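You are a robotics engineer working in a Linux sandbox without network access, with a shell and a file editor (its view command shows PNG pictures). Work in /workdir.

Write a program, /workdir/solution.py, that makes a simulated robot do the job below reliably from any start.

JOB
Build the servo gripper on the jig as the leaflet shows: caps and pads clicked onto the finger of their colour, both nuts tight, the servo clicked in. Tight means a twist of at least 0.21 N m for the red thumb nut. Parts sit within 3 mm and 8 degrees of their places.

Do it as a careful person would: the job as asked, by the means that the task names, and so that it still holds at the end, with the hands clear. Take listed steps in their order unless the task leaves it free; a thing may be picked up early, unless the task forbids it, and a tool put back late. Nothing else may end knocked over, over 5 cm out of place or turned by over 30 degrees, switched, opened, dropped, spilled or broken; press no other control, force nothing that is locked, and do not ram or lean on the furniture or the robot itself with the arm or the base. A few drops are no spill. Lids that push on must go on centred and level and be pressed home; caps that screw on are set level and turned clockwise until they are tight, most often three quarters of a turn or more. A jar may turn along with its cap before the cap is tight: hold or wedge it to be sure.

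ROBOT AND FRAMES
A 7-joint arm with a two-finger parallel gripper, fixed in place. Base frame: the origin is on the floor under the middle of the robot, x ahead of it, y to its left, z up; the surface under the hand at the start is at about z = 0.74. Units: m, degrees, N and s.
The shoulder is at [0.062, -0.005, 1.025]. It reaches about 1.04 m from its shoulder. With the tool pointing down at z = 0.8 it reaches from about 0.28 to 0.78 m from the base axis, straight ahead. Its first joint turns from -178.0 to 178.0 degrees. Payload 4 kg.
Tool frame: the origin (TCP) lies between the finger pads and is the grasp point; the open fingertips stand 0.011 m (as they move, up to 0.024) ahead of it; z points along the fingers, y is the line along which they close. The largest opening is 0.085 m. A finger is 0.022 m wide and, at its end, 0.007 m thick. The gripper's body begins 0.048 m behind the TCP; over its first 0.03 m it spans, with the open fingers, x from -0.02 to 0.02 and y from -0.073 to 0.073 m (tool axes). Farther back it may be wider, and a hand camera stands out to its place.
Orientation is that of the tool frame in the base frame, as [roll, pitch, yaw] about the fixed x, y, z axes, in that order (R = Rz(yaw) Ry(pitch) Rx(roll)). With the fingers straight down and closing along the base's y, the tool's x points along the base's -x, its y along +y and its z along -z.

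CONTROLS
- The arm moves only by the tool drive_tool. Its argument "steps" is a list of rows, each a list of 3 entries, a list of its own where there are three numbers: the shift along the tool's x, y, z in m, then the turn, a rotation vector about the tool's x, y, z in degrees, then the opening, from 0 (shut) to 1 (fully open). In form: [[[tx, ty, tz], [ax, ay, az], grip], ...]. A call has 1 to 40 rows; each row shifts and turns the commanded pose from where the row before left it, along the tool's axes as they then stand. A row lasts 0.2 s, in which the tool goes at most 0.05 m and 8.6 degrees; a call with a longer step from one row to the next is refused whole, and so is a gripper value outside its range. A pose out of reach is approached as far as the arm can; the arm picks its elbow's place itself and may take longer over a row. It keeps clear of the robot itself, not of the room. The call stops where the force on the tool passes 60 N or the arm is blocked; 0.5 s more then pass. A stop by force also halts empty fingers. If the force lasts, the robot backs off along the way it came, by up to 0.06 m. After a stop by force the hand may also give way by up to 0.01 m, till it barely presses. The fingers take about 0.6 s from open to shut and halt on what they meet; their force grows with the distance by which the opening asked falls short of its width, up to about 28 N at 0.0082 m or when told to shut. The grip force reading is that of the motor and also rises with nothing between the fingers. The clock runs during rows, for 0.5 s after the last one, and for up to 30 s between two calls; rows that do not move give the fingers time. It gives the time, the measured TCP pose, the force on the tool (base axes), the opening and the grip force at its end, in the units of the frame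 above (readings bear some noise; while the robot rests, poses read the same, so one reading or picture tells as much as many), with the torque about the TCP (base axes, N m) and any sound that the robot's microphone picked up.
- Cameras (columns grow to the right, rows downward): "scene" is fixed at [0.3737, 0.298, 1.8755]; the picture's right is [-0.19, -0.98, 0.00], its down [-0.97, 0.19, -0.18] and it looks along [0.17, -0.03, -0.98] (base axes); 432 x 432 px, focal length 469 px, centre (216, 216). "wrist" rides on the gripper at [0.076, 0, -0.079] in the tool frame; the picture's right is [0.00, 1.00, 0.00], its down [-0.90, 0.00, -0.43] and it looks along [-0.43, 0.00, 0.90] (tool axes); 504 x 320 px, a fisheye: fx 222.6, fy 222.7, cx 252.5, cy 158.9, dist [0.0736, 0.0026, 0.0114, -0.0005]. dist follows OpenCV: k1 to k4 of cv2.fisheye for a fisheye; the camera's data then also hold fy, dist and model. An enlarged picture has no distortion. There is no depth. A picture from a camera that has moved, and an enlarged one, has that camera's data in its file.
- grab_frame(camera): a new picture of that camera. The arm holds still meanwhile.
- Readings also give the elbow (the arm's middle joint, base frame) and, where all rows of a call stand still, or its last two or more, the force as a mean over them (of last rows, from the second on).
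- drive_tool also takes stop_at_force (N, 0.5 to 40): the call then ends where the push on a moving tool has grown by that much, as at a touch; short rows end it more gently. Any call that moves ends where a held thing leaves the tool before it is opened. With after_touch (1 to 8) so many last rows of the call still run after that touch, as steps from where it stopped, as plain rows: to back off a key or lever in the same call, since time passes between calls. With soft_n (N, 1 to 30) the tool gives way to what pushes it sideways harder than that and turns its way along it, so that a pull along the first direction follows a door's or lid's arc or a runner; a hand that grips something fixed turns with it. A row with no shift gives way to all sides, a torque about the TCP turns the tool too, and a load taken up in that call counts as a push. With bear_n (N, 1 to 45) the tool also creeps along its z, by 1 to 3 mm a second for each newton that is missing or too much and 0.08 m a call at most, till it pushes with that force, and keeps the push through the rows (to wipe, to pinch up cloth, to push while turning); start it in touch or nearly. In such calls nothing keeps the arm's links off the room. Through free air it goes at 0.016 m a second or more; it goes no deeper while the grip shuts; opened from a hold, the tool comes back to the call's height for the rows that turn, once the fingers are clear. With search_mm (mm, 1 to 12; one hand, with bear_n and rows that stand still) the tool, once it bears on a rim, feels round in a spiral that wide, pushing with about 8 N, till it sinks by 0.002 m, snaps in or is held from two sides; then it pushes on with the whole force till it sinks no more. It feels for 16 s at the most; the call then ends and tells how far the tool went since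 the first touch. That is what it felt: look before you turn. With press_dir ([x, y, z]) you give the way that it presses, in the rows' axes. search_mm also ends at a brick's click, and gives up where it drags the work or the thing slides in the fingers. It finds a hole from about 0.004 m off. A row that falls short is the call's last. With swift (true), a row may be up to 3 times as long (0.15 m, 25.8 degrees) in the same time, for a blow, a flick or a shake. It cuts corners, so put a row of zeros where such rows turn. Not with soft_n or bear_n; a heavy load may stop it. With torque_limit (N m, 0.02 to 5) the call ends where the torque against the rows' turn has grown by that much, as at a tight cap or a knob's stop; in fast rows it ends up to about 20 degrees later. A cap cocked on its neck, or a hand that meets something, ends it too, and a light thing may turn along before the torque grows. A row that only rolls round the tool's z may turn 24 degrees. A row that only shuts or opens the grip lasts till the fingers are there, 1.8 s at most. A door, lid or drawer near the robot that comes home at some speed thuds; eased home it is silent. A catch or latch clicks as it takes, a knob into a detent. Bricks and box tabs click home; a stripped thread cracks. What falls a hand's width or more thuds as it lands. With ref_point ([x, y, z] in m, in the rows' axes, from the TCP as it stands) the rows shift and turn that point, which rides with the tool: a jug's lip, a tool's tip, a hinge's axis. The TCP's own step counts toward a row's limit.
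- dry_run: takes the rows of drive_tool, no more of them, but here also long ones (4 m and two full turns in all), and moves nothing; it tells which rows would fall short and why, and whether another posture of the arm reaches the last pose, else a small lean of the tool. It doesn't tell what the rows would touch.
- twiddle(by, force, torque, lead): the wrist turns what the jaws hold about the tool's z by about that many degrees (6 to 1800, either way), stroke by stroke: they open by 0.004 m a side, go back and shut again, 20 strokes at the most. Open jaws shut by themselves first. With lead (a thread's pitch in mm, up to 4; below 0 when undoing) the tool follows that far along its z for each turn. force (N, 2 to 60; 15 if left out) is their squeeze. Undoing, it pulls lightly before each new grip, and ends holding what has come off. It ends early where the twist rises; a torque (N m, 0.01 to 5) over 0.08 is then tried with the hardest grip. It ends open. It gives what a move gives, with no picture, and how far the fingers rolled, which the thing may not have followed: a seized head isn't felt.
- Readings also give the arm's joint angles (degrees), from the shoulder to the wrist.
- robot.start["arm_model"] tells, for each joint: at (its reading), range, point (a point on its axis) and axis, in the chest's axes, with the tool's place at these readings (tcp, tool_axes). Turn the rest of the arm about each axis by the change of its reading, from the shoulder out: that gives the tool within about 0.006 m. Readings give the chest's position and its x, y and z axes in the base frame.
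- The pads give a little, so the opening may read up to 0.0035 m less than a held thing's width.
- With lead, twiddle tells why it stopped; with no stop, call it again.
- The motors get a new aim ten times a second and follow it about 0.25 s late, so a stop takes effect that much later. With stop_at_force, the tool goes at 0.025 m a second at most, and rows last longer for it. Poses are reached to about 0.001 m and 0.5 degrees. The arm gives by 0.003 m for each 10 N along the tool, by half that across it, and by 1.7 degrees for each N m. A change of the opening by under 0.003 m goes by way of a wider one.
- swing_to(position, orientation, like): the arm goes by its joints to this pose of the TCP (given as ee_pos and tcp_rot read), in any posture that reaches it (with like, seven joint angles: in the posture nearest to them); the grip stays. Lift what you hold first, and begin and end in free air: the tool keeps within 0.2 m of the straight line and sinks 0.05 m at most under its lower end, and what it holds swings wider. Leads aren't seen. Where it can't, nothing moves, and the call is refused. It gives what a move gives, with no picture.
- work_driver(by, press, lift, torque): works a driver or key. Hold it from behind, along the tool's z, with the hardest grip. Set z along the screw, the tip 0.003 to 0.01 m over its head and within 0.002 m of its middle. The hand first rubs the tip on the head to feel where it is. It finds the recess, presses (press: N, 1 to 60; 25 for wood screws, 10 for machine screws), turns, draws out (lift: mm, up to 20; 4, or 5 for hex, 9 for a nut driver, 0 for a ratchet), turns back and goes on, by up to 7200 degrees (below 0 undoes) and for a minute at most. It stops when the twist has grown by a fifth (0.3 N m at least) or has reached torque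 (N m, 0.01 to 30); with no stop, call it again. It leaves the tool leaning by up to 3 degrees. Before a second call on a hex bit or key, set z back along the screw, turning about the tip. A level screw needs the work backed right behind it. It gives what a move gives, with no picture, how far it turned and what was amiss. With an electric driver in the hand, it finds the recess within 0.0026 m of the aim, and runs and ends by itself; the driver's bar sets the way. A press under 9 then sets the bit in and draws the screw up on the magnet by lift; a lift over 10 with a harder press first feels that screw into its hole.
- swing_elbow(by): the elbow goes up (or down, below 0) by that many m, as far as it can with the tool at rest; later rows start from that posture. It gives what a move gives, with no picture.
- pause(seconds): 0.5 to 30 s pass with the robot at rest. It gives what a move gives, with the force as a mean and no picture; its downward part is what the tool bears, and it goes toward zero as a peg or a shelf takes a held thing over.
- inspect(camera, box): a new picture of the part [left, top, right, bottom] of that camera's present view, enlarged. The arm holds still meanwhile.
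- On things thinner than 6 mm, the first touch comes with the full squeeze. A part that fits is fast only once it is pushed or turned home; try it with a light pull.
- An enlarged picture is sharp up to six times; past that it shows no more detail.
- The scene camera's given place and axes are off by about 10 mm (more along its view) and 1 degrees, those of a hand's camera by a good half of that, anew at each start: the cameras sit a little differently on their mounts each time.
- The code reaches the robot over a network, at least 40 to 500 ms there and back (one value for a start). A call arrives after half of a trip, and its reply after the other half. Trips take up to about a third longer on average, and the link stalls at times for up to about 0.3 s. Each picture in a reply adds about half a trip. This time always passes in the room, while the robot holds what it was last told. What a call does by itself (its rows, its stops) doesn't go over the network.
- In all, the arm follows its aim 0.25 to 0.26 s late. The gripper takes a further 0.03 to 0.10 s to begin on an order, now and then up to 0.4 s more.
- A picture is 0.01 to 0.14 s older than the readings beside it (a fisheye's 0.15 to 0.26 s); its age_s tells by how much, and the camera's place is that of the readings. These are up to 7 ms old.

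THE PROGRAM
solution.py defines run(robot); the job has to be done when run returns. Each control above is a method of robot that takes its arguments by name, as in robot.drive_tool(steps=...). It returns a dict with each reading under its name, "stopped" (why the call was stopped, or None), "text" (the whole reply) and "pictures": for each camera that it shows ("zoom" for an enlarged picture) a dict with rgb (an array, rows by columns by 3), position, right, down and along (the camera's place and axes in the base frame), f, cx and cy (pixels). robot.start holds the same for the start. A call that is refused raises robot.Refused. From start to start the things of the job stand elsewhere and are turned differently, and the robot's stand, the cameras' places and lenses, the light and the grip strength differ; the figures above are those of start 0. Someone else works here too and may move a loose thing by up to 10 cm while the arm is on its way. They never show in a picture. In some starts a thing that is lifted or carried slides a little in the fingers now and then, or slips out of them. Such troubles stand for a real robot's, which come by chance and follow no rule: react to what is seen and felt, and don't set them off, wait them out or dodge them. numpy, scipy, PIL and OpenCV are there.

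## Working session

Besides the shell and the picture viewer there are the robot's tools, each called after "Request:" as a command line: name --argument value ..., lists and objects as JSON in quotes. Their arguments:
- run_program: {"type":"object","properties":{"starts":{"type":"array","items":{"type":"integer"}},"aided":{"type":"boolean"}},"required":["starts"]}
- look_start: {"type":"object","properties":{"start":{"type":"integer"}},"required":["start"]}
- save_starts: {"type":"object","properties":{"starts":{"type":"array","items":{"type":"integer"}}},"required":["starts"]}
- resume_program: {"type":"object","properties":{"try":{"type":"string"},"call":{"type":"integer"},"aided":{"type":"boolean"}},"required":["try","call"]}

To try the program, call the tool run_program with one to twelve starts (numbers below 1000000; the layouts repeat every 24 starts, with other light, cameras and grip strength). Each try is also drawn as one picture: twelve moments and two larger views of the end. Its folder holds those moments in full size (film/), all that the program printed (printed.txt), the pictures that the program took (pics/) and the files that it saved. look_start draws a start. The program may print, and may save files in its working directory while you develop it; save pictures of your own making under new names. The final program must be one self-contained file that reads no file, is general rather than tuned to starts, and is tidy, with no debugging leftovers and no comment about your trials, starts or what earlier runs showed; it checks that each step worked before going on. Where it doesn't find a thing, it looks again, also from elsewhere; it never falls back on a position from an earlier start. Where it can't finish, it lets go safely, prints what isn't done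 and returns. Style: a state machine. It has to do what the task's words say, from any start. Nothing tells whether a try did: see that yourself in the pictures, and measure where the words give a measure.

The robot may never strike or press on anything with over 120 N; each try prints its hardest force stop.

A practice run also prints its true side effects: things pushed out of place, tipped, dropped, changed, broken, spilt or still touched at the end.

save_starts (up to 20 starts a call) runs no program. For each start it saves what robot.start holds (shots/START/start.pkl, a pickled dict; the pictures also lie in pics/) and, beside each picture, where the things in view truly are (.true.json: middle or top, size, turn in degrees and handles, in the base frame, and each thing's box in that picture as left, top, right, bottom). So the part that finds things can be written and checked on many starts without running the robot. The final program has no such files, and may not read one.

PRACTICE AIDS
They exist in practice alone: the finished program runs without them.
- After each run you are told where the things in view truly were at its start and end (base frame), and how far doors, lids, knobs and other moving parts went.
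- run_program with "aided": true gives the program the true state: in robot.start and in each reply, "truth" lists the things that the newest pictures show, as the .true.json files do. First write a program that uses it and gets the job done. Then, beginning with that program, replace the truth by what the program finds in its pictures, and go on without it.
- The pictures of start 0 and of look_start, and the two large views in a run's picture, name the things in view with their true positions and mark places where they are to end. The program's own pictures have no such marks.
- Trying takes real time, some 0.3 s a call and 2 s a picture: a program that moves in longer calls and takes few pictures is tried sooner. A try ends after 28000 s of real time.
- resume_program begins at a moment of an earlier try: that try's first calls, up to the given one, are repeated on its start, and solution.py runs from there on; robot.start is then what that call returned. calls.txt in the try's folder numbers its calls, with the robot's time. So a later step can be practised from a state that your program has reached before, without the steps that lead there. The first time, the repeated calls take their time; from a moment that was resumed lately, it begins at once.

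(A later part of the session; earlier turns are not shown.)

Request:
run_program --starts '[24,25,26,27,28,29,30,31]'

```text
start 24: the program ran to its end; ended at 1937 s after 957 calls; force stops 0; side effects: none; picture: runs/015_start24/film.png
truly, at the start (base frame, m): black palm plate middle [0.524, 0.331, 0.759], turned -77.0 degrees; orange finger middle [0.503, -0.003, 0.754], turned -93.0 degrees; orange gear arm middle [0.719, 0.017, 0.745], turned 7.0 degrees; white link middle [0.65, -0.093, 0.745], turned -99.0 degrees; green finger middle [0.612, 0.562, 0.754], turned -94.0 degrees; green gear arm middle [0.73, 0.421, 0.745], turned -143.0 degrees; white link middle [0.79, 0.548, 0.745], turned 115.0 degrees; brass pinion middle [0.535, -0.206, 0.749], turned -95.0 degrees; blue cover plate middle [0.565, 0.437, 0.747], turned -85.0 degrees; metal spacer middle [0.732, -0.114, 0.746], turned -107.0 degrees; metal spacer middle [0.61, -0.032, 0.746], turned -174.0 degrees; orange retaining cap middle [0.628, 0.017, 0.747], turned 168.0 degrees; orange retaining cap middle [0.451, -0.105, 0.747], turned 32.0 degrees; orange fingertip pad middle [0.464, 0.25, 0.75], turned -45.0 degrees; green retaining cap middle [0.427, -0.149, 0.747], turned 113.0 degrees; green retaining cap middle [0.829, -0.116, 0.747], turned 62.0 degrees
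truly, at the end (base frame, m): black palm plate middle [0.585, 0.17, 0.767], turned -90.0 degrees; orange finger middle [0.67, 0.108, 0.762], turned -90.0 degrees; orange gear arm middle [0.588, 0.126, 0.764], turned -90.0 degrees; white link middle [0.644, 0.22, 0.764], turned -115.0 degrees; green finger middle [0.67, 0.232, 0.762], turned -90.0 degrees; green gear arm middle [0.588, 0.214, 0.764], turned -90.0 degrees; white link middle [0.644, 0.12, 0.764], turned -65.0 degrees; blue cover plate middle [0.585, 0.17, 0.777], turned -90.0 degrees; orange retaining cap middle [0.608, 0.091, 0.776], turned -131.0 degrees; orange retaining cap middle [0.658, 0.091, 0.776], turned 63.0 degrees; orange fingertip pad middle [0.724, 0.125, 0.769], turned -91.0 degrees; green retaining cap middle [0.608, 0.249, 0.776], turned 161.0 degrees; green retaining cap middle [0.658, 0.249, 0.776], turned 108.0 degrees; green fingertip pad middle [0.724, 0.215, 0.769], turned -90.0 degrees; red thumb nut middle [0.505, 0.169, 0.786], turned 152.0 degrees; red thumb nut middle [0.665, 0.17, 0.786], turned -117.0 degrees
    find_jig calibrate survey
    0 palm @37: lost <1.30 0d z7> rescue park <1.24 0d z-0> insert
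    1 green finger @100: park insert
    2 orange finger @133: insert
   #197 419s d3 F[1.2 2.6 9.6] Tz 0.07 g18.1 rel[-2.9 -0.7 0.8 -0.4 0.5 0.2] q7 46 the tool went since the first touch: [-0.0014, -0.0017, -0.0003]
    3 green gear arm @155: park insert insert
    4 orange gear arm @202: insert
    5 pinion @227: lost <1.32 0d z0> insert
    6 link @275: lost <0.69 90d z27> rescue park <1.18 90d z9> rescue park <1.51 0d z0> insert insert
    7 link @368: park unwind insert
    8 green pad @406: insert
    9 orange pad @432: insert
   #474 935s d3 F[0.4 -0.6 0.4] Tz 0.03 g15.9 rel[-0.9 0.2 0.0 -0.2 0.8 0.3] q7 6 the tool went since the first touch: [-0.0014, -0.0004, -0.0055] / heard: snap / stopped in row 3: it sank and
    10 green cap @453: insert insert
    11 green cap @480: park insert insert
    12 orange cap @521: lost <1.64 180d z14> rescue park unwind <1.63 180d z14> rescue park unwind <1.31 0d z-0> insert
    13 orange cap @610: insert
    14 spacer @631: insert insert
    15 spacer @656: lost <1.14 0d z0> insert
    16 cover @705: insert
    NUTTEST way -1 T 0.01 -0.08 -0.12 -0.09 -0.09 -0.26 -0.15 -0.11 -0.07 yaw 1.5 2.8 4.1 5.7 7.0 8.7 10.2 11.8
    17 thumb nut @725: lost <0.87 90d z14> rescue park unwind <1.34 0d z0> insert screw
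    NUTTEST way 1 T 0.03 0.24 0.25 0.22 0.09 0.13 0.06 0.05 0.10 yaw -1.3 -2.6 -4.1 -5.6 -7.2 -8.5 -10.4 -11.7
    18 thumb nut @845: insert screw
   #950 1927s d3 F[-1.5 -0.8 1.0] Tz -0.03 g27.9 rel[-0.5 1.0 0.5 -0.0 0.4 0.1] q7 3 the tool went since the first touch: [-0.0004, -0.0005, -0.0047] / heard: snap / stopped in row 3: it sank and
    19 servo @922: insert insert
The gripper is built.
    20 end @956: finish
END done 20 calls 957 pics 131 real 3779

start 25: the program ran to its end; ended at 2458 s after 1076 calls; force stops 0; side effects: none; picture: runs/015_start25/film.png
truly, at the start (base frame, m): black palm plate middle [0.225, 0.515, 0.759], turned -47.0 degrees; orange finger middle [0.444, 0.188, 0.754], turned -45.0 degrees; orange gear arm middle [0.52, 0.311, 0.745], turned -63.0 degrees; white link middle [0.647, 0.372, 0.745], turned 101.0 degrees; green finger middle [0.067, 0.655, 0.754], turned -43.0 degrees; green gear arm middle [0.348, 0.681, 0.745], turned -153.0 degrees; white link middle [0.304, 0.805, 0.745], turned 146.0 degrees; brass pinion middle [0.599, 0.153, 0.749], turned 61.0 degrees; blue cover plate middle [0.14, 0.591, 0.747], turned -56.0 degrees; metal spacer middle [0.417, 0.277, 0.746], turned -51.0 degrees; orange fingertip pad middle [0.234, 0.317, 0.75], turned -111.0 degrees; green retaining cap middle [0.542, 0.178, 0.747], turned 143.0 degrees; green fingertip pad middle [0.515, 0.142, 0.75], turned -19.0 degrees; red thumb nut middle [0.617, 0.233, 0.748], turned 111.0 degrees; red thumb nut middle [0.521, 0.538, 0.748], turned 146.0 degrees; gripper servo middle [0.678, 0.19, 0.759], turned 57.0 degrees
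truly, at the end (base frame, m): orange finger middle [0.468, 0.408, 0.762], turned -45.0 degrees; orange gear arm middle [0.397, 0.364, 0.764], turned -45.0 degrees; white link middle [0.37, 0.469, 0.764], turned 110.0 degrees; green finger middle [0.38, 0.496, 0.762], turned -45.0 degrees; green gear arm middle [0.335, 0.425, 0.764], turned -45.0 degrees; white link middle [0.441, 0.399, 0.764], turned -20.0 degrees; blue cover plate middle [0.364, 0.393, 0.777], turned -44.0 degrees; orange retaining cap middle [0.471, 0.388, 0.776], turned -163.0 degrees; orange retaining cap middle [0.436, 0.352, 0.776], turned 18.0 degrees; orange fingertip pad middle [0.494, 0.459, 0.769], turned 136.0 degrees; green retaining cap middle [0.324, 0.464, 0.776], turned -77.0 degrees; green retaining cap middle [0.359, 0.5, 0.776], turned -170.0 degrees; green fingertip pad middle [0.43, 0.522, 0.769], turned -45.0 degrees; red thumb nut middle [0.42, 0.449, 0.786], turned -162.0 degrees; red thumb nut middle [0.308, 0.336, 0.786], turned -25.0 degrees; gripper servo middle [0.353, 0.37, 0.798], turned -45.0 degrees
    find_jig calibrate survey
    0 palm @37: lost <1.10 0d z11> rescue park <1.21 0d z-1> insert
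   #112 274s d15 F[-0.8 0.1 0.5] Tz -0.01 g0.2 at[334 476 796] q7 -4 stopped in row 15: the held thing left the tool; the commanded pose is now the measured one
    1 green finger @102: lost <1.06 0d z-0> insert
    2 orange finger @150: insert insert
    3 green gear arm @184: park insert
    4 orange gear arm @216: lost <1.07 14d z16> rescue park <1.45 0d z-0> insert
    5 pinion @281: insert
    6 link @305: insert insert
    7 link @334: park unwind insert insert
    8 green pad @382: insert
    9 orange pad @408: lost <1.41 128d z37> rescue park unwind <1.47 90d z8> rescue park unwind <1.23 0d z0> insert
    10 green cap @498: insert insert
    11 green cap @527: insert
    12 orange cap @547: lost <1.50 180d z14> rescue park unwind <1.09 90d z8> rescue park unwind <1.17 90d z8> rescue park <1.30 0d z-0> insert
    13 orange cap @655: park lost <1.60 180d z14> rescue park unwind <1.23 90d z8> rescue park unwind <1.26 0d z-0> insert
   #781 1778s d3 F[1.5 -3.1 8.1] Tz 0.00 g15.9 rel[-1.6 -0.6 0.3 0.8 1.9 0.1] q7 -6 the tool went since the first touch: [-0.0008, -0.001, -0.0002]
    14 spacer @756: insert insert
    15 spacer @786: insert insert
    16 cover @813: insert
   #867 1952s d13 F[-2.5 1.9 -0.3] Tz 0.02 g0.0 at[475 392 821] q7 2 stopped in row 9: the held thing left the tool; the commanded pose is now the measured one
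    NUTTEST way -1 T -0.03 -0.22 -0.19 -0.17 -0.13 -0.16 -0.11 -0.12 -0.12 yaw 1.2 2.5 3.9 5.8 7.1 8.8 10.2 11.7
    17 thumb nut @833: lost <1.26 0d z-1> lost <0.97 90d z14> rescue park unwind <1.27 0d z0> insert screw
    NUTTEST way 1 T -0.04 0.10 0.15 0.15 0.24 0.22 0.25 0.29 0.21 yaw -1.1 -2.7 -3.9 -5.6 -7.0 -8.6 -9.8 -11.6
    18 thumb nut @979: insert screw
    19 servo @1053: insert
The gripper is built.
    20 end @1075: finish
END done 20 calls 1076 pics 154 real 4406

start 26: the program ran to its end; ended at 2661 s after 1089 calls; force stops 0; side effects: gr nut on the floor; picture: runs/015_start26/film.png
truly, at the start (base frame, m): black palm plate middle [0.372, 0.352, 0.759], turned -38.0 degrees; orange finger middle [0.585, 0.048, 0.754], turned -63.0 degrees; orange gear arm middle [0.711, 0.191, 0.745], turned -45.0 degrees; white link middle [0.94, 0.107, 0.745], turned 11.0 degrees; green finger middle [0.2, 0.503, 0.754], turned 163.0 degrees; green gear arm middle [0.482, 0.469, 0.745], turned -78.0 degrees; white link middle [0.457, 0.661, 0.745], turned -8.0 degrees; brass pinion middle [0.738, 0.08, 0.749], turned 136.0 degrees; blue cover plate middle [0.328, 0.468, 0.747], turned -42.0 degrees; metal spacer middle [0.684, 0.124, 0.746], turned 19.0 degrees; metal spacer middle [0.78, -0.005, 0.746], turned 141.0 degrees; orange retaining cap middle [0.719, 0.029, 0.747], turned -90.0 degrees; orange retaining cap middle [0.818, 0.019, 0.747], turned -92.0 degrees; orange fingertip pad middle [0.792, 0.144, 0.75], turned -153.0 degrees; green retaining cap middle [0.641, -0.015, 0.747], turned 39.0 degrees; green retaining cap middle [0.623, -0.092, 0.747], turned -62.0 degrees
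truly, at the end (base frame, m): black palm plate middle [0.506, 0.251, 0.767], turned -45.0 degrees; orange finger middle [0.609, 0.267, 0.762], turned -45.0 degrees; orange gear arm middle [0.538, 0.222, 0.764], turned -45.0 degrees; white link middle [0.582, 0.257, 0.764], turned -20.0 degrees; green finger middle [0.521, 0.355, 0.762], turned -45.0 degrees; green gear arm middle [0.477, 0.283, 0.764], turned -45.0 degrees; white link middle [0.512, 0.327, 0.764], turned 111.0 degrees; brass pinion middle [0.486, 0.22, 0.768], turned 135.0 degrees; blue cover plate middle [0.496, 0.266, 0.784], turned -58.0 degrees; metal spacer middle [0.596, 0.274, 0.756], turned 133.0 degrees; metal spacer middle [0.449, 0.195, 0.764], turned -10.0 degrees; orange retaining cap middle [0.577, 0.211, 0.776], turned -75.0 degrees; orange retaining cap middle [0.613, 0.246, 0.776], turned -55.0 degrees; orange fingertip pad middle [0.635, 0.317, 0.769], turned -45.0 degrees; green retaining cap middle [0.465, 0.323, 0.776], turned 88.0 degrees; green retaining cap middle [0.501, 0.358, 0.776], turned -9.0 degrees

    0 palm @37: insert
   #79 199s d3 F[-2.0 -1.4 9.1] Tz -0.02 g20.0 rel[-4.5 -7.8 -7.8 0.1 0.3 -0.2] q7 -29 the tool went since the first touch: [-0.0066, 0.0067, -0.0005]
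   #91 236s d3 F[0.6 -0.8 7.3] Tz 0.01 g20.0 rel[0.6 -1.0 -8.2 -0.3 -0.0 1.4] q7 -31 the tool went since the first touch: [-0.0001, 0.0008, -0.0002]
    1 green finger @57: insert insert insert insert recover(the green finger doesn't go in) park insert
    2 orange finger @120: unwind insert
    3 green gear arm @143: lost <1.44 0d z0> insert
    4 orange gear arm @189: insert
    5 pinion @208: lost <1.24 0d z-0> insert
    6 link @253: park unwind insert
    7 link @287: park unwind insert
    8 green pad @326: insert
    9 orange pad @351: park insert
    10 green cap @389: lost <1.09 90d z7> rescue park <1.25 0d z-1> insert
    11 green cap @458: lost <1.27 0d z-0> insert
    12 orange cap @507: insert
    13 orange cap @528: park insert
    14 spacer @563: lost <0.01 64d z34> <0.55 90d z16> rescue recover(the fallen spacer can't be gripped) <0.56 90d z16> rescue recover(the fallen spacer can't be gripped) <0.52 90d z16> rescue recover(the fallen spacer can't be gripped) <0.51 90d z16> rescue recover(the fallen spacer can't be gripped) <0.52 90d z16> rescue recover(the fallen spacer can't be gripped) <0.52 90d z16> rescue recover(the fallen spacer can't be gripped) <0.53 90d z16> rescue recover(the fallen spacer can't be gripped) <0.50 90d z16> rescue give_up(the fallen spacer can't be gripped)
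    15 spacer @667: park lost <1.07 0d z18> rescue park <1.25 0d z0> insert
    16 cover @749: insert
    NUTTEST way -1 T -0.02 0.01 0.02 -0.06 -0.02 -0.02 -0.04 -0.04 -0.01 yaw 1.3 2.7 4.5 5.8 7.6 9.0 10.5 11.9
    17 thumb nut @769: lost <0.74 90d z51> rescue park unwind <1.33 0d z0> insert screw
   #1089 2660s d9 F[-1.2 0.5 -0.1] Tz -0.03 g38.0 at[450 194 930] q7 14 heard: thud, thud
Stopped: the thumb nut touches too early. Not fitted: thumb nut, servo.
    18 thumb nut @910: park insert recover(the thumb nut touches too early) park insert recover(the thumb nut touches too early) park insert recover(the thumb nut touches too early) park insert recover(the thumb nut touches too early) park insert recover(the thumb nut touches too early) park insert recover(the thumb nut touches too early) park insert recover(the thumb nut touches too early) park insert recover(the thumb nut touches too early) park insert give_up(the thumb nut touches too early)
END done 18 calls 1089 pics 161 real 4547

start 27: the program ran to its end; ended at 2404 s after 1055 calls; force stops 0; side effects: none; picture: runs/015_start27/film.png
truly, at the start (base frame, m): black palm plate middle [0.237, 0.512, 0.759], turned -48.0 degrees; orange finger middle [0.494, 0.238, 0.754], turned -34.0 degrees; orange gear arm middle [0.609, 0.369, 0.745], turned 80.0 degrees; white link middle [0.741, 0.178, 0.745], turned -87.0 degrees; green finger middle [0.027, 0.651, 0.754], turned 77.0 degrees; green gear arm middle [0.304, 0.736, 0.745], turned 70.0 degrees; white link middle [0.208, 0.809, 0.745], turned 11.0 degrees; brass pinion middle [0.674, 0.142, 0.749], turned -155.0 degrees; blue cover plate middle [0.167, 0.614, 0.747], turned -43.0 degrees; metal spacer middle [0.814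, 0.351, 0.746], turned -45.0 degrees; metal spacer middle [0.691, 0.422, 0.746], turned 163.0 degrees; orange retaining cap middle [0.445, 0.289, 0.747], turned -147.0 degrees; orange retaining cap middle [0.622, 0.053, 0.747], turned 50.0 degrees; orange fingertip pad middle [0.712, 0.492, 0.75], turned -91.0 degrees; green retaining cap middle [0.605, 0.102, 0.747], turned -114.0 degrees; green fingertip pad middle [0.405, 0.249, 0.75], turned -16.0 degrees
truly, at the end (base frame, m): black palm plate middle [0.4, 0.428, 0.767], turned -45.0 degrees; orange finger middle [0.503, 0.443, 0.762], turned -45.0 degrees; orange gear arm middle [0.432, 0.399, 0.764], turned -45.0 degrees; white link middle [0.406, 0.504, 0.764], turned -69.0 degrees; green finger middle [0.415, 0.531, 0.762], turned -45.0 degrees; green gear arm middle [0.37, 0.46, 0.764], turned -45.0 degrees; white link middle [0.476, 0.434, 0.764], turned -20.0 degrees; brass pinion middle [0.38, 0.397, 0.768], turned -117.0 degrees; blue cover plate middle [0.389, 0.444, 0.784], turned -59.0 degrees; metal spacer middle [0.342, 0.372, 0.764], turned -26.0 degrees; metal spacer middle [0.483, 0.453, 0.756], turned -34.0 degrees; orange retaining cap middle [0.471, 0.387, 0.776], turned -146.0 degrees; orange retaining cap middle [0.507, 0.423, 0.776], turned -8.0 degrees; orange fingertip pad middle [0.529, 0.493, 0.769], turned 134.0 degrees; green retaining cap middle [0.395, 0.535, 0.776], turned -69.0 degrees; green retaining cap middle [0.359, 0.499, 0.776], turned -151.0 degrees
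    find_jig calibrate survey
    0 palm @37: insert
    1 green finger @58: insert
   #142 321s d3 F[1.9 -1.1 5.1] Tz 0.04 g20.5 rel[-4.4 8.4 -7.3 -0.2 0.0 0.3] q7 24 the tool went since the first touch: [0.0063, -0.0063, -0.0003]
    2 orange finger @79: lost <1.29 0d z0> insert insert insert insert recover(the orange finger doesn't go in) park insert
    3 green gear arm @173: park insert
    4 orange gear arm @209: insert
    5 pinion @229: insert
    6 link @251: insert
    7 link @271: park insert
    8 green pad @308: insert
    9 orange pad @331: park unwind lost <1.18 0d z0> insert
    10 green cap @394: lost <1.23 90d z8> rescue park unwind <1.09 91d z8> rescue park <1.28 0d z-1> insert
    11 green cap @482: park insert
    12 orange cap @520: insert
    13 orange cap @543: lost <1.58 180d z14> rescue park unwind <1.31 0d z-1> insert
    14 spacer @610: park lost <0.48 90d z16> rescue recover(the fallen spacer can't be gripped) <0.57 90d z16> rescue recover(the fallen spacer can't be gripped) <0.59 90d z16> rescue recover(the fallen spacer can't be gripped) <0.60 90d z16> rescue recover(the fallen spacer can't be gripped) <0.57 90d z16> rescue recover(the fallen spacer can't be gripped) <0.59 90d z16> rescue recover(the fallen spacer can't be gripped) <0.55 90d z16> rescue recover(the fallen spacer can't be gripped) <0.59 90d z15> rescue give_up(the fallen spacer can't be gripped)
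    15 spacer @719: park insert
    16 cover @757: insert
    NUTTEST way -1 T 0.01 -0.04 -0.01 0.00 -0.02 -0.02 -0.03 -0.02 -0.01 yaw 1.7 3.2 4.6 5.9 7.5 9.0 10.5 12.0
    17 thumb nut @777: insert screw
Stopped: the thumb nut touches too early. Not fitted: thumb nut, servo.
    18 thumb nut @868: lost unwind <0.91 0d z8> rescue park <1.37 0d z-0> insert recover(the thumb nut touches too early) park insert recover(the thumb nut touches too early) park insert recover(the thumb nut touches too early) park insert recover(the thumb nut touches too early) park insert recover(the thumb nut touches too early) park insert recover(the thumb nut touches too early) park insert recover(the thumb nut touches too early) park insert give_up(the thumb nut touches too early)
END done 18 calls 1055 pics 154 real 4041

start 28: the program ran to its end; ended at 1985 s after 1007 calls; force stops 0; side effects: none; picture: runs/015_start28/film.png
truly, at the start (base frame, m): black palm plate middle [0.322, 0.455, 0.759], turned -45.0 degrees; orange finger middle [0.501, 0.19, 0.754], turned -44.0 degrees; orange gear arm middle [0.745, 0.251, 0.745], turned -141.0 degrees; white link middle [0.686, 0.077, 0.745], turned -163.0 degrees; green finger middle [0.148, 0.565, 0.754], turned -28.0 degrees; green gear arm middle [0.405, 0.589, 0.745], turned 152.0 degrees; white link middle [0.351, 0.745, 0.745], turned -95.0 degrees; brass pinion middle [0.63, 0.152, 0.749], turned 139.0 degrees; blue cover plate middle [0.249, 0.501, 0.747], turned -42.0 degrees; metal spacer middle [0.598, 0.247, 0.746], turned -53.0 degrees; metal spacer middle [0.697, 0.316, 0.746], turned 42.0 degrees; orange retaining cap middle [0.727, 0.012, 0.747], turned -36.0 degrees; orange fingertip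 pad middle [0.653, 0.348, 0.75], turned 146.0 degrees; green retaining cap middle [0.7, 0.158, 0.747], turned -144.0 degrees; green retaining cap middle [0.662, -0.049, 0.747], turned 68.0 degrees; green fingertip pad middle [0.784, 0.146, 0.75], turned 115.0 degrees
truly, at the end (base frame, m): black palm plate middle [0.47, 0.358, 0.767], turned -45.0 degrees; orange finger middle [0.574, 0.373, 0.762], turned -45.0 degrees; orange gear arm middle [0.503, 0.328, 0.764], turned -45.0 degrees; white link middle [0.477, 0.434, 0.764], turned -70.0 degrees; green finger middle [0.486, 0.461, 0.762], turned -45.0 degrees; green gear arm middle [0.441, 0.39, 0.764], turned -45.0 degrees; white link middle [0.547, 0.364, 0.764], turned 160.0 degrees; blue cover plate middle [0.47, 0.357, 0.777], turned -45.0 degrees; orange retaining cap middle [0.542, 0.317, 0.776], turned -37.0 degrees; orange retaining cap middle [0.578, 0.353, 0.776], turned -1.0 degrees; orange fingertip pad middle [0.6, 0.423, 0.769], turned 135.0 degrees; green retaining cap middle [0.43, 0.429, 0.776], turned -131.0 degrees; green retaining cap middle [0.465, 0.465, 0.776], turned 112.0 degrees; green fingertip pad middle [0.536, 0.487, 0.769], turned 134.0 degrees; red thumb nut middle [0.414, 0.301, 0.786], turned -140.0 degrees; red thumb nut middle [0.527, 0.414, 0.786], turned 79.0 degrees
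    find_jig calibrate survey
    0 palm @37: insert
    1 green finger @63: lost <0.91 1d z7> rescue park <1.12 0d z-0> insert
    2 orange finger @131: insert
    3 green gear arm @150: insert insert
    4 orange gear arm @176: park insert
    5 pinion @209: insert
    6 link @231: insert
    7 link @250: park lost <0.88 0d z18> rescue park <1.52 0d z0> insert
    8 green pad @327: park lost <1.08 1d z1> insert
    9 orange pad @391: insert
    10 green cap @415: lost <1.33 0d z18> rescue park <1.29 0d z-0> insert
    11 green cap @482: lost <1.28 0d z-0> insert
    12 orange cap @527: insert
    13 orange cap @552: lost <1.38 0d z-0> park insert
    14 spacer @614: lost <1.04 1d z-0> insert insert
    15 spacer @669: park lost <0.49 0d z8> rescue park <1.10 0d z0> insert insert
    16 cover @757: insert
    NUTTEST way -1 T -0.02 -0.16 -0.17 -0.13 -0.13 -0.09 -0.10 -0.14 -0.10 yaw 1.3 2.6 4.2 5.5 7.1 8.9 10.3 11.7
    17 thumb nut @782: lost <0.97 0d z39> rescue park <1.34 0d z-0> insert screw
    NUTTEST way 1 T 0.09 0.18 0.18 0.18 0.19 0.28 0.24 0.20 0.16 yaw -1.0 -2.5 -4.0 -5.3 -7.1 -8.4 -10.0 -11.4
    18 thumb nut @896: insert screw
    19 servo @969: park insert
The gripper is built.
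    20 end @1006: finish
END done 20 calls 1007 pics 143 real 3837

start 29: the program ran to its end; ended at 2388 s after 1044 calls; force stops 0; side effects: none; picture: runs/015_start29/film.png
truly, at the start (base frame, m): black palm plate middle [0.183, 0.471, 0.759], turned -36.0 degrees; orange finger middle [0.442, 0.219, 0.754], turned -45.0 degrees; orange gear arm middle [0.566, 0.341, 0.745], turned -50.0 degrees; white link middle [0.631, 0.153, 0.745], turned 35.0 degrees; green finger middle [0.008, 0.591, 0.754], turned 152.0 degrees; green gear arm middle [0.305, 0.668, 0.745], turned 143.0 degrees; white link middle [0.145, 0.66, 0.745], turned 11.0 degrees; brass pinion middle [0.713, 0.291, 0.749], turned 37.0 degrees; blue cover plate middle [0.279, 0.801, 0.747], turned 134.0 degrees; metal spacer middle [0.54, 0.117, 0.746], turned -132.0 degrees; metal spacer middle [0.654, 0.344, 0.746], turned -121.0 degrees; orange retaining cap middle [0.213, 0.374, 0.747], turned -44.0 degrees; orange retaining cap middle [0.708, 0.176, 0.747], turned -5.0 degrees; orange fingertip pad middle [0.332, 0.212, 0.75], turned -70.0 degrees; green retaining cap middle [0.636, 0.287, 0.747], turned 166.0 degrees; green retaining cap middle [0.553, 0.077, 0.747], turned -157.0 degrees
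truly, at the end (base frame, m): black palm plate middle [0.364, 0.393, 0.767], turned -45.0 degrees; orange finger middle [0.468, 0.408, 0.762], turned -45.0 degrees; orange gear arm middle [0.397, 0.364, 0.764], turned -45.0 degrees; white link middle [0.441, 0.399, 0.764], turned -20.0 degrees; green finger middle [0.38, 0.496, 0.762], turned -45.0 degrees; green gear arm middle [0.335, 0.425, 0.764], turned -45.0 degrees; white link middle [0.37, 0.469, 0.764], turned 110.0 degrees; blue cover plate middle [0.364, 0.392, 0.777], turned -45.0 degrees; orange retaining cap middle [0.471, 0.388, 0.776], turned -41.0 degrees; orange retaining cap middle [0.436, 0.352, 0.776], turned 27.0 degrees; orange fingertip pad middle [0.494, 0.458, 0.769], turned -44.0 degrees; green retaining cap middle [0.359, 0.5, 0.776], turned 15.0 degrees; green retaining cap middle [0.324, 0.464, 0.776], turned -113.0 degrees; green fingertip pad middle [0.43, 0.522, 0.769], turned -45.0 degrees; red thumb nut middle [0.421, 0.45, 0.786], turned -41.0 degrees; red thumb nut middle [0.308, 0.336, 0.786], turned 65.0 degrees
    find_jig calibrate survey
    0 palm @37: insert
    1 green finger @58: insert
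    2 orange finger @80: insert
    3 green gear arm @103: insert
    4 orange gear arm @124: unwind lost <1.58 0d z-0> insert
    5 pinion @174: park insert
    6 link @212: insert
    7 link @234: insert
    8 green pad @259: lost <1.20 90d z14> rescue park unwind <1.26 0d z0> insert
    9 orange pad @327: lost <0.73 0d z18> rescue park <1.19 1d z0> insert
    10 green cap @391: lost <1.20 0d z0> insert
    11 green cap @442: park lost <1.09 90d z36> rescue park unwind <1.20 90d z7> rescue park <1.28 0d z-0> insert
    12 orange cap @547: insert
    13 orange cap @571: insert
    14 spacer @595: insert
    15 spacer @619: lost <0.78 0d z8> rescue park <1.15 0d z0> insert
    16 cover @689: park insert
    NUTTEST way -1 T 0.05 -0.15 -0.16 -0.06 -0.11 -0.09 -0.09 -0.08 -0.08 yaw 1.2 2.8 4.4 5.8 7.5 8.9 10.3 12.0
    17 thumb nut @727: lost <1.38 180d z15> rescue park unwind <0.86 90d z14> rescue park unwind <1.33 0d z0> insert screw
    NUTTEST way 1 T -0.02 0.12 0.15 0.22 0.25 0.25 0.24 0.27 0.21 yaw -1.0 -2.6 -3.8 -5.4 -7.1 -8.4 -10.1 -11.3
    18 thumb nut @868: lost <1.29 0d z8> rescue park <1.36 0d z-0> insert screw
    19 servo @989: lost <0.79 0d z-0> insert insert
The gripper is built.
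    20 end @1043: finish
END done 20 calls 1044 pics 146 real 4140

start 30: the program ran to its end; ended at 1822 s after 970 calls; force stops 0; side effects: none; picture: runs/015_start30/film.png
truly, at the start (base frame, m): black palm plate middle [0.309, 0.35, 0.759], turned -39.0 degrees; orange finger middle [0.479, 0.118, 0.754], turned -83.0 degrees; orange gear arm middle [0.723, 0.247, 0.745], turned -30.0 degrees; white link middle [0.853, 0.13, 0.745], turned -132.0 degrees; green finger middle [0.179, 0.517, 0.754], turned 25.0 degrees; green gear arm middle [0.419, 0.519, 0.745], turned -9.0 degrees; white link middle [0.369, 0.636, 0.745], turned 103.0 degrees; brass pinion middle [0.698, 0.067, 0.749], turned 99.0 degrees; blue cover plate middle [0.261, 0.422, 0.747], turned -47.0 degrees; metal spacer middle [0.834, 0.04, 0.746], turned 120.0 degrees; metal spacer middle [0.62, 0.224, 0.746], turned -145.0 degrees; orange retaining cap middle [0.575, 0.18, 0.747], turned 124.0 degrees; orange retaining cap middle [0.791, 0.077, 0.747], turned 128.0 degrees; orange fingertip pad middle [0.634, -0.078, 0.75], turned 57.0 degrees; green retaining cap middle [0.329, 0.233, 0.747], turned -128.0 degrees; green retaining cap middle [0.71, 0.122, 0.747], turned -175.0 degrees
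truly, at the end (base frame, m): black palm plate middle [0.47, 0.286, 0.767], turned -45.0 degrees; orange finger middle [0.574, 0.302, 0.762], turned -45.0 degrees; orange gear arm middle [0.503, 0.257, 0.764], turned -45.0 degrees; white link middle [0.547, 0.293, 0.764], turned 160.0 degrees; green finger middle [0.486, 0.39, 0.762], turned -45.0 degrees; green gear arm middle [0.441, 0.319, 0.764], turned -45.0 degrees; white link middle [0.477, 0.363, 0.764], turned 109.0 degrees; blue cover plate middle [0.471, 0.286, 0.777], turned -45.0 degrees; orange retaining cap middle [0.542, 0.246, 0.776], turned 138.0 degrees; orange retaining cap middle [0.578, 0.282, 0.776], turned -28.0 degrees; orange fingertip pad middle [0.6, 0.352, 0.769], turned 135.0 degrees; green retaining cap middle [0.43, 0.358, 0.776], turned -114.0 degrees; green retaining cap middle [0.466, 0.394, 0.776], turned -143.0 degrees; green fingertip pad middle [0.536, 0.416, 0.769], turned 135.0 degrees; red thumb nut middle [0.414, 0.23, 0.786], turned 158.0 degrees; red thumb nut middle [0.527, 0.343, 0.786], turned -69.0 degrees
    find_jig calibrate survey
    0 palm @37: insert
   #110 233s d14 F[1.1 -0.6 0.6] Tz 0.00 g0.0 at[476 406 796] q7 -26 stopped in row 12: the held thing left the tool; the commanded pose is now the measured one
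    1 green finger @58: lost <1.07 0d z8> rescue park <1.11 0d z-0> lost <1.08 0d z8> rescue park <1.13 0d z-1> insert
    2 orange finger @165: insert insert
    3 green gear arm @199: insert
    4 orange gear arm @220: park insert
    5 pinion @253: insert
    6 link @272: insert
    7 link @295: park insert
    8 green pad @328: lost <1.30 0d z0> insert
    9 orange pad @373: insert
    10 green cap @394: lost <1.26 0d z7> rescue park <1.30 0d z-1> insert
    11 green cap @459: insert
    12 orange cap @483: insert
    13 orange cap @506: park lost <1.60 180d z14> rescue park unwind <1.11 90d z8> rescue park unwind <1.31 0d z-1> insert
    14 spacer @607: insert
    15 spacer @627: park lost <1.23 0d z17> rescue park <1.16 0d z0> insert
    16 cover @705: insert
    NUTTEST way -1 T -0.03 -0.14 -0.11 -0.13 -0.13 -0.11 -0.04 -0.12 -0.06 yaw 1.3 2.9 4.4 5.9 7.4 8.9 10.3 12.0
    17 thumb nut @725: lost <1.36 0d z-1> insert screw
    NUTTEST way 1 T -0.07 0.13 0.19 0.24 0.21 0.17 0.23 0.34 0.13 yaw -0.9 -2.5 -3.7 -5.4 -6.8 -8.3 -9.8 -11.5
    18 thumb nut @824: park lost <1.35 0d z-1> insert screw
    19 servo @933: park insert
The gripper is built.
    20 end @969: finish
END done 20 calls 970 pics 140 real 3511

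start 31: the program ran to its end; ended at 3212 s after 1460 calls; force stops 0; side effects: none; picture: runs/015_start31/film.png
truly, at the start (base frame, m): black palm plate middle [0.206, 0.45, 0.759], turned -45.0 degrees; orange finger middle [0.44, 0.24, 0.754], turned -54.0 degrees; orange gear arm middle [0.559, 0.358, 0.745], turned -122.0 degrees; white link middle [0.613, 0.03, 0.745], turned -97.0 degrees; green finger middle [0.008, 0.589, 0.754], turned -118.0 degrees; green gear arm middle [0.269, 0.624, 0.745], turned 59.0 degrees; white link middle [0.282, 0.768, 0.745], turned 144.0 degrees; brass pinion middle [0.551, 0.06, 0.749], turned -59.0 degrees; blue cover plate middle [0.145, 0.522, 0.747], turned -47.0 degrees; metal spacer middle [0.553, 0.187, 0.746], turned 113.0 degrees; metal spacer middle [0.467, 0.123, 0.746], turned -40.0 degrees; orange retaining cap middle [0.236, 0.331, 0.747], turned 40.0 degrees; orange retaining cap middle [0.537, 0.122, 0.747], turned 132.0 degrees; orange fingertip pad middle [0.788, 0.328, 0.75], turned 65.0 degrees; green retaining cap middle [0.606, 0.135, 0.747], turned 124.0 degrees; green retaining cap middle [0.493, 0.16, 0.747], turned 73.0 degrees
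truly, at the end (base frame, m): black palm plate middle [0.364, 0.392, 0.767], turned -45.0 degrees; orange finger middle [0.468, 0.408, 0.762], turned -45.0 degrees; orange gear arm middle [0.396, 0.363, 0.764], turned -45.0 degrees; white link middle [0.37, 0.469, 0.764], turned -70.0 degrees; green finger middle [0.38, 0.496, 0.762], turned -45.0 degrees; green gear arm middle [0.335, 0.424, 0.764], turned -45.0 degrees; white link middle [0.44, 0.399, 0.764], turned -19.0 degrees; brass pinion middle [0.344, 0.362, 0.768], turned -117.0 degrees; blue cover plate middle [0.346, 0.425, 0.783], turned -72.0 degrees; metal spacer middle [0.452, 0.413, 0.756], turned 161.0 degrees; metal spacer middle [0.307, 0.336, 0.764], turned 7.0 degrees; orange retaining cap middle [0.436, 0.352, 0.776], turned 158.0 degrees; orange retaining cap middle [0.471, 0.388, 0.776], turned -124.0 degrees; orange fingertip pad middle [0.494, 0.458, 0.769], turned -45.0 degrees; green retaining cap middle [0.359, 0.5, 0.776], turned 170.0 degrees; green retaining cap middle [0.324, 0.464, 0.776], turned -72.0 degrees
found no way there; nothing moved
    13 orange cap @669: lost <1.33 90d z8> rescue park unwind <1.25 90d z8> rescue park unwind <1.46 180d z14> rescue park unwind <1.25 0d z-0> insert
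    14 spacer @781: lost <0.43 90d z16> rescue recover(the fallen spacer can't be gripped) <0.46 90d z16> rescue recover(the fallen spacer can't be gripped) <0.49 90d z16> rescue recover(the fallen spacer can't be gripped) <0.48 90d z16> rescue recover(the fallen spacer can't be gripped) <0.49 90d z16> rescue recover(the fallen spacer can't be gripped) <0.48 90d z16> rescue recover(the fallen spacer can't be gripped) <0.49 90d z16> rescue recover(the fallen spacer can't be gripped) <0.45 89d z15> rescue give_up(the fallen spacer can't be gripped)
    15 spacer @876: lost <1.01 0d z0> insert
   #932 2142s d12 F[0.6 -0.2 0.0] Tz 0.01 g0.0 at[300 426 816] q7 -10 stopped in row 8: the held thing left the tool; the commanded pose is now the measured one
    16 cover @922: lost <1.63 0d z0> insert
    NUTTEST way -1 T -0.02 -0.01 -0.01 0.02 -0.04 -0.02 -0.01 -0.03 -0.06 yaw 1.3 2.6 4.4 5.7 7.2 8.9 10.2 11.8
    17 thumb nut @966: lost <1.37 0d z0> insert screw
   #1139 2584s d11 F[-1.3 -2.7 0.8] Tz -0.03 g27.2 rel[-21.9 -7.1 -8.7 1.3 -3.4 0.6] q7 26 stopped in row 11: the arm was blocked (hand on something outside); the commanded pose is now the measured one
   #1146 2599s d14 F[0.0 -0.5 0.4] Tz -0.02 g35.4 rel[-19.3 -11.6 -5.4 -1.9 -3.8 115.5] q7 175 out of reach, approached as far as the arm can: row 13 (row 13: joint 6, 7 at its end (1 is at the shoulder); 
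    NUTTEST way 1 T -0.02 0.36 0.32 0.28 0.25 0.30 0.21 0.23 0.25 yaw -0.8 -2.3 -3.7 -5.4 -6.8 -8.2 -9.9 -11.4
    18 thumb nut @1083: lost <1.33 0d z-0> insert recover(the thumb nut touches too early) park insert screw lost unwind <1.37 0d z0> insert screw
   #1245 2810s d1 F[-0.1 -0.2 0.0] Tz 0.00 g0.2 at[702 324 811] q7 -10 stopped in row 1: the held thing left the tool; the commanded pose is now the measured one
    19 servo @1234: lost <0.84 0d z-0> park lost <0.29 0d z29> rescue park <0.76 0d z-0> insert insert recover(the servo doesn't click in) park insert recover(the servo doesn't click in) park insert recover(the servo doesn't click in) park insert recover(the servo doesn't click in) park insert recover(the servo doesn't click in) park insert recover(the servo doesn't click in) park give_up(the servo can't be taken and fitted)
The gripper is built.
    20 end @1459: finish
END done 20 calls 1460 pics 219 real 5253
```

```bash
cd /workdir; for s in 24 26; do echo s$s; grep -B5 -A3 "^  tighten" runs/015_start$s/detail.txt | cut -c1-260; grep -B2 -A3 NUTTEST runs/015_start$s/detail.txt | cut -c1-260; done
```

```text
s24
   #815 1650s d14 F[-0.8 -0.7 -0.2] Tz 0.01 g35.8 rel[0.1 0.2 0.8 0.3 0.5 -166.0] aim[-0.1 -0.2 2.2 -0.3 0.2 -0.3] q7 149 
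   #816 1651s d1 F[-2.1 -2.0 0.7] Tz 0.02 g27.0 rel[-0.3 0.2 0.7 0.2 0.1 -165.9] aim[0.3 -0.3 2.1 -0.0 0.1 -0.2] q7 149 
   #817 1656s d13 F[-2.3 -1.5 -1.1] Tz -0.01 g27.0 rel[-0.8 0.3 1.0 0.1 -0.2 54.0] aim[0.0 0.0 0.0 0.0 0.0 0.0] q7 -30 stopped in row 11: the torque grew by the amount asked; the commanded pose is now the measured one
   #818 1657s d1 F[0.2 0.7 -0.1] Tz 0.00 g35.3 rel[-0.6 0.2 0.9 0.1 -0.2 53.6] aim[0.0 -0.2 -0.1 0.0 -0.0 -0.4] q7 -29 
   #819 1658s d3 F[-0.7 -0.3 -0.5] Tz 0.00 g35.3 rel[-0.6 0.0 0.4 0.1 -0.3 -6.8] aim[0.2 -0.2 -0.6 -0.1 -0.1 -0.8] q7 9 
  tighten
   #820 1670s twiddle F[-0.3 -0.8 -0.3] Tz -0.04 g40.8 rel[0.2 0.8 0.2 -0.0 -0.2 13.0] aim[0.0 0.0 0.0 0.0 0.0 0.0] q7 -8 fingers rolled: 11.0 / strokes: 2 / stopped: the twist at the wrist rose to the torque asked for
   #821 1670s d1 F[-0.7 -0.3 0.3] Tz 0.00 g27.3 rel[0.2 0.7 0.2 -0.0 -0.2 13.0] aim[0.0 -0.1 0.0 0.0 0.0 0.0] q7 -9 
   #822 1672s pause F[1.3 0.4 1.2] Tz 0.01 g27.3 rel[0.2 0.8 0.2 -0.0 -0.2 13.0] aim[0.0 0.0 0.0 0.0 0.0 0.0] q7 -8 
--
   #892 1825s d14 F[-0.2 -0.2 -0.5] Tz 0.01 g35.9 rel[0.4 -0.1 0.0 -0.2 0.0 135.3] aim[-0.3 -0.1 0.5 -0.0 0.2 -0.3] q7 150 
   #893 1826s d1 F[-1.1 0.2 0.7] Tz 0.03 g26.9 rel[0.1 -0.3 0.2 -0.3 0.2 135.3] aim[-0.3 0.2 0.7 0.1 0.3 -0.3] q7 150 
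   #894 1827s d14 F[-0.1 -1.7 0.9] Tz -0.02 g26.9 rel[-0.4 0.3 0.8 -0.5 0.2 142.3] aim[0.0 0.0 0.0 0.0 0.0 0.0] q7 145 stopped in row 2: the torque grew by the amount asked; the commanded pose is now the measured one
   #895 1828s d1 F[0.3 -0.2 0.5] Tz 0.00 g35.5 rel[0.3 -0.5 0.9 -0.5 0.2 142.3] aim[-1.0 0.2 0.1 0.0 0.0 0.0] q7 145 
   #896 1830s d6 F[0.0 0.2 0.2] Tz -0.01 g35.5 rel[0.7 -0.0 -0.1 -0.0 -0.2 -97.7] aim[0.1 1.1 -0.9 -0.2 0.1 0.0] q7 82 
  tighten
   #897 1842s twiddle F[-0.6 0.7 0.6] Tz 0.03 g41.3 rel[0.4 0.1 -0.4 0.1 -0.6 -78.0] aim[0.0 0.0 0.0 0.0 0.0 0.0] q7 66 fingers rolled: 17.0 / strokes: 2 / stopped: the twist at the wrist rose to the torque asked for
   #898 1843s d1 F[-1.2 -0.1 0.7] Tz -0.02 g27.4 rel[0.3 0.1 -0.4 0.1 -0.6 -78.0] aim[-0.0 -0.1 0.0 0.0 0.0 0.0] q7 66 
   #899 1844s pause F[-0.4 -0.6 0.3] Tz 0.03 g27.4 rel[0.3 0.1 -0.4 0.1 -0.6 -78.0] aim[-0.0 -0.1 0.0 0.0 0.0 0.0] q7 66 
   #837 1688s d1 F[0.0 2.4 1.4] Tz -0.24 g27.1 rel[-0.2 0.6 0.2 0.1 0.0 1.6] aim[-0.3 -0.2 -0.0 0.1 0.3 0.6] q7 2 
   #838 1689s pause F[0.2 1.3 0.0] Tz -0.07 g27.1 rel[-0.1 0.7 0.3 0.0 -0.4 1.2] aim[-0.3 -0.1 0.1 0.0 -0.1 0.2] q7 2 
    NUTTEST way -1 T 0.01 -0.08 -0.12 -0.09 -0.09 -0.26 -0.15 -0.11 -0.07 yaw 1.5 2.8 4.1 5.7 7.0 8.7 10.2 11.8
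   #839 1690s d1 F[0.5 0.5 -0.8] Tz 0.02 g35.8 rel[-0.3 1.0 0.3 0.0 -0.4 1.2] aim[-0.5 0.2 0.1 0.0 -0.1 0.2] q7 2 
   #840 1701s twiddle F[1.0 0.2 0.4] Tz 0.00 g40.8 rel[-0.4 1.4 0.1 0.1 -0.4 14.5] aim[0.0 0.0 0.0 0.0 0.0 0.0] q7 -9 fingers rolled: 2.0 / strokes: 2 / stopped: the twist at the wrist rose to the torque asked for
  release
--
   #914 1860s d1 F[-1.6 0.5 0.2] Tz 0.23 g28.1 rel[-0.3 -0.1 -0.2 0.3 -0.5 -66.5] aim[-0.1 -0.7 0.2 0.2 0.2 -0.5] q7 57 
   #915 1861s pause F[-0.6 0.8 1.0] Tz 0.10 g28.1 rel[0.2 -0.1 -0.1 0.3 -0.5 -66.3] aim[0.1 -0.3 0.3 0.2 0.2 -0.3] q7 57 
    NUTTEST way 1 T 0.03 0.24 0.25 0.22 0.09 0.13 0.06 0.05 0.10 yaw -1.3 -2.6 -4.1 -5.6 -7.2 -8.5 -10.4 -11.7
   #916 1862s d1 F[-0.2 -0.2 -0.1] Tz 0.03 g36.2 rel[0.3 0.2 -0.3 -0.2 -0.3 -66.2] aim[-0.1 -0.1 0.1 -0.3 0.1 -0.2] q7 56 
   #917 1875s twiddle F[0.3 1.0 0.0] Tz 0.00 g41.4 rel[-0.0 -0.2 -0.3 -0.0 -0.6 -41.7] aim[0.0 0.0 0.0 0.0 0.0 0.0] q7 36 fingers rolled: 21.0 / strokes: 2 / stopped: the twist at the wrist rose to the torque asked for
  release
s26
   #880 2232s d14 F[-0.4 0.9 0.1] Tz -0.01 g35.2 rel[0.6 0.3 0.8 -0.1 0.0 169.3] aim[-0.5 -0.3 1.3 0.0 0.1 0.0] q7 149 
   #881 2233s d1 F[-1.9 -1.1 0.3] Tz 0.01 g27.2 rel[-0.3 0.1 0.6 -0.3 -0.1 169.1] aim[0.3 -0.1 1.1 -0.1 0.2 -0.2] q7 149 
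   #882 2235s d13 F[-1.7 -0.2 0.5] Tz -0.03 g27.5 rel[-0.0 -0.1 0.9 0.3 -0.1 -138.5] aim[0.0 0.0 0.0 0.0 0.0 0.0] q7 110 stopped in row 3: the torque grew by the amount asked; the commanded pose is now the measured one
   #883 2237s d1 F[0.4 0.8 0.0] Tz 0.00 g35.8 rel[0.4 0.3 0.7 0.3 -0.1 -138.5] aim[-0.6 0.0 -0.2 0.0 0.0 0.0] q7 110 
   #884 2239s d4 F[0.2 -0.1 -0.5] Tz -0.01 g35.8 rel[0.0 1.0 0.8 0.2 -0.5 -48.3] aim[-0.8 0.8 -0.1 0.1 -0.2 0.2] q7 58 
  tighten
   #885 2251s twiddle F[-0.2 -0.2 0.3] Tz 0.00 g41.3 rel[-0.1 0.4 0.5 0.1 -0.3 -36.6] aim[0.0 0.0 0.0 0.0 0.0 0.0] q7 48 fingers rolled: 2.0 / strokes: 2 / stopped: the twist at the wrist rose to the torque asked for
   #886 2252s d1 F[0.3 0.0 0.1] Tz 0.01 g28.2 rel[-0.1 0.4 0.3 0.1 -0.3 -36.6] aim[-0.0 0.0 -0.2 0.0 0.0 0.0] q7 48 
   #887 2254s pause F[0.4 0.6 1.5] Tz -0.02 g28.2 rel[-0.1 0.4 0.3 0.1 -0.3 -36.6] aim[-0.0 0.0 -0.2 0.0 0.0 0.0] q7 48 
   #902 2273s d1 F[-0.3 0.2 -0.1] Tz -0.04 g28.2 rel[-0.2 0.2 0.2 0.1 -0.3 -48.5] aim[0.1 -0.2 -0.3 -0.0 -0.0 0.1] q7 58 
   #903 2275s pause F[0.5 0.3 0.5] Tz -0.01 g28.2 rel[-0.2 0.2 0.2 0.1 -0.3 -48.5] aim[0.1 -0.2 -0.3 -0.0 -0.0 0.1] q7 58 
    NUTTEST way -1 T -0.02 0.01 0.02 -0.06 -0.02 -0.02 -0.04 -0.04 -0.01 yaw 1.3 2.7 4.5 5.8 7.6 9.0 10.5 11.9
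   #904 2276s d1 F[0.2 0.9 -0.2] Tz 0.00 g36.5 rel[-0.2 0.2 0.2 0.1 -0.3 -48.5] aim[0.1 -0.2 -0.3 -0.0 -0.0 0.1] q7 58 
   #905 2289s twiddle F[0.6 -0.5 0.4] Tz -0.04 g40.7 rel[0.1 0.9 0.1 0.2 -0.3 -18.0] aim[0.0 0.0 0.0 0.0 0.0 0.0] q7 31 fingers rolled: 21.0 / strokes: 2 / stopped: the twist at the wrist rose to the torque asked for
  release
```

```bash
cd /workdir && grep -n "twiddle" runs/015_start24/calls.txt | cut -c1-600; grep -h twiddle runs/00*/detail.txt runs/01[0-2]*/detail.txt 2>/dev/null| cut -c1-520 | head -8
```

```text
820:820 1669.5 s twiddle
840:840 1701.3 s twiddle
897:897 1841.6 s twiddle
917:917 1874.6 s twiddle
   #588 1092s twiddle F[-0.3 1.4 -0.7] Tz -0.02 g41.3 rel[1.1 0.9 1.2 -0.1 0.2 -16.7] aim[0.0 0.0 0.0 0.0 0.0 0.0] q7 -1 fingers rolled: 11.0 / strokes: 2 / stopped: the twist at the wrist rose to the torque asked for
   #656 1262s twiddle F[0.0 0.7 -0.2] Tz -0.01 g41.0 rel[1.4 0.6 0.1 0.2 0.4 -19.2] aim[0.0 0.0 0.0 0.0 0.0 0.0] q7 -9 fingers rolled: 11.0 / strokes: 2 / stopped: the twist at the wrist rose to the torque asked for
```

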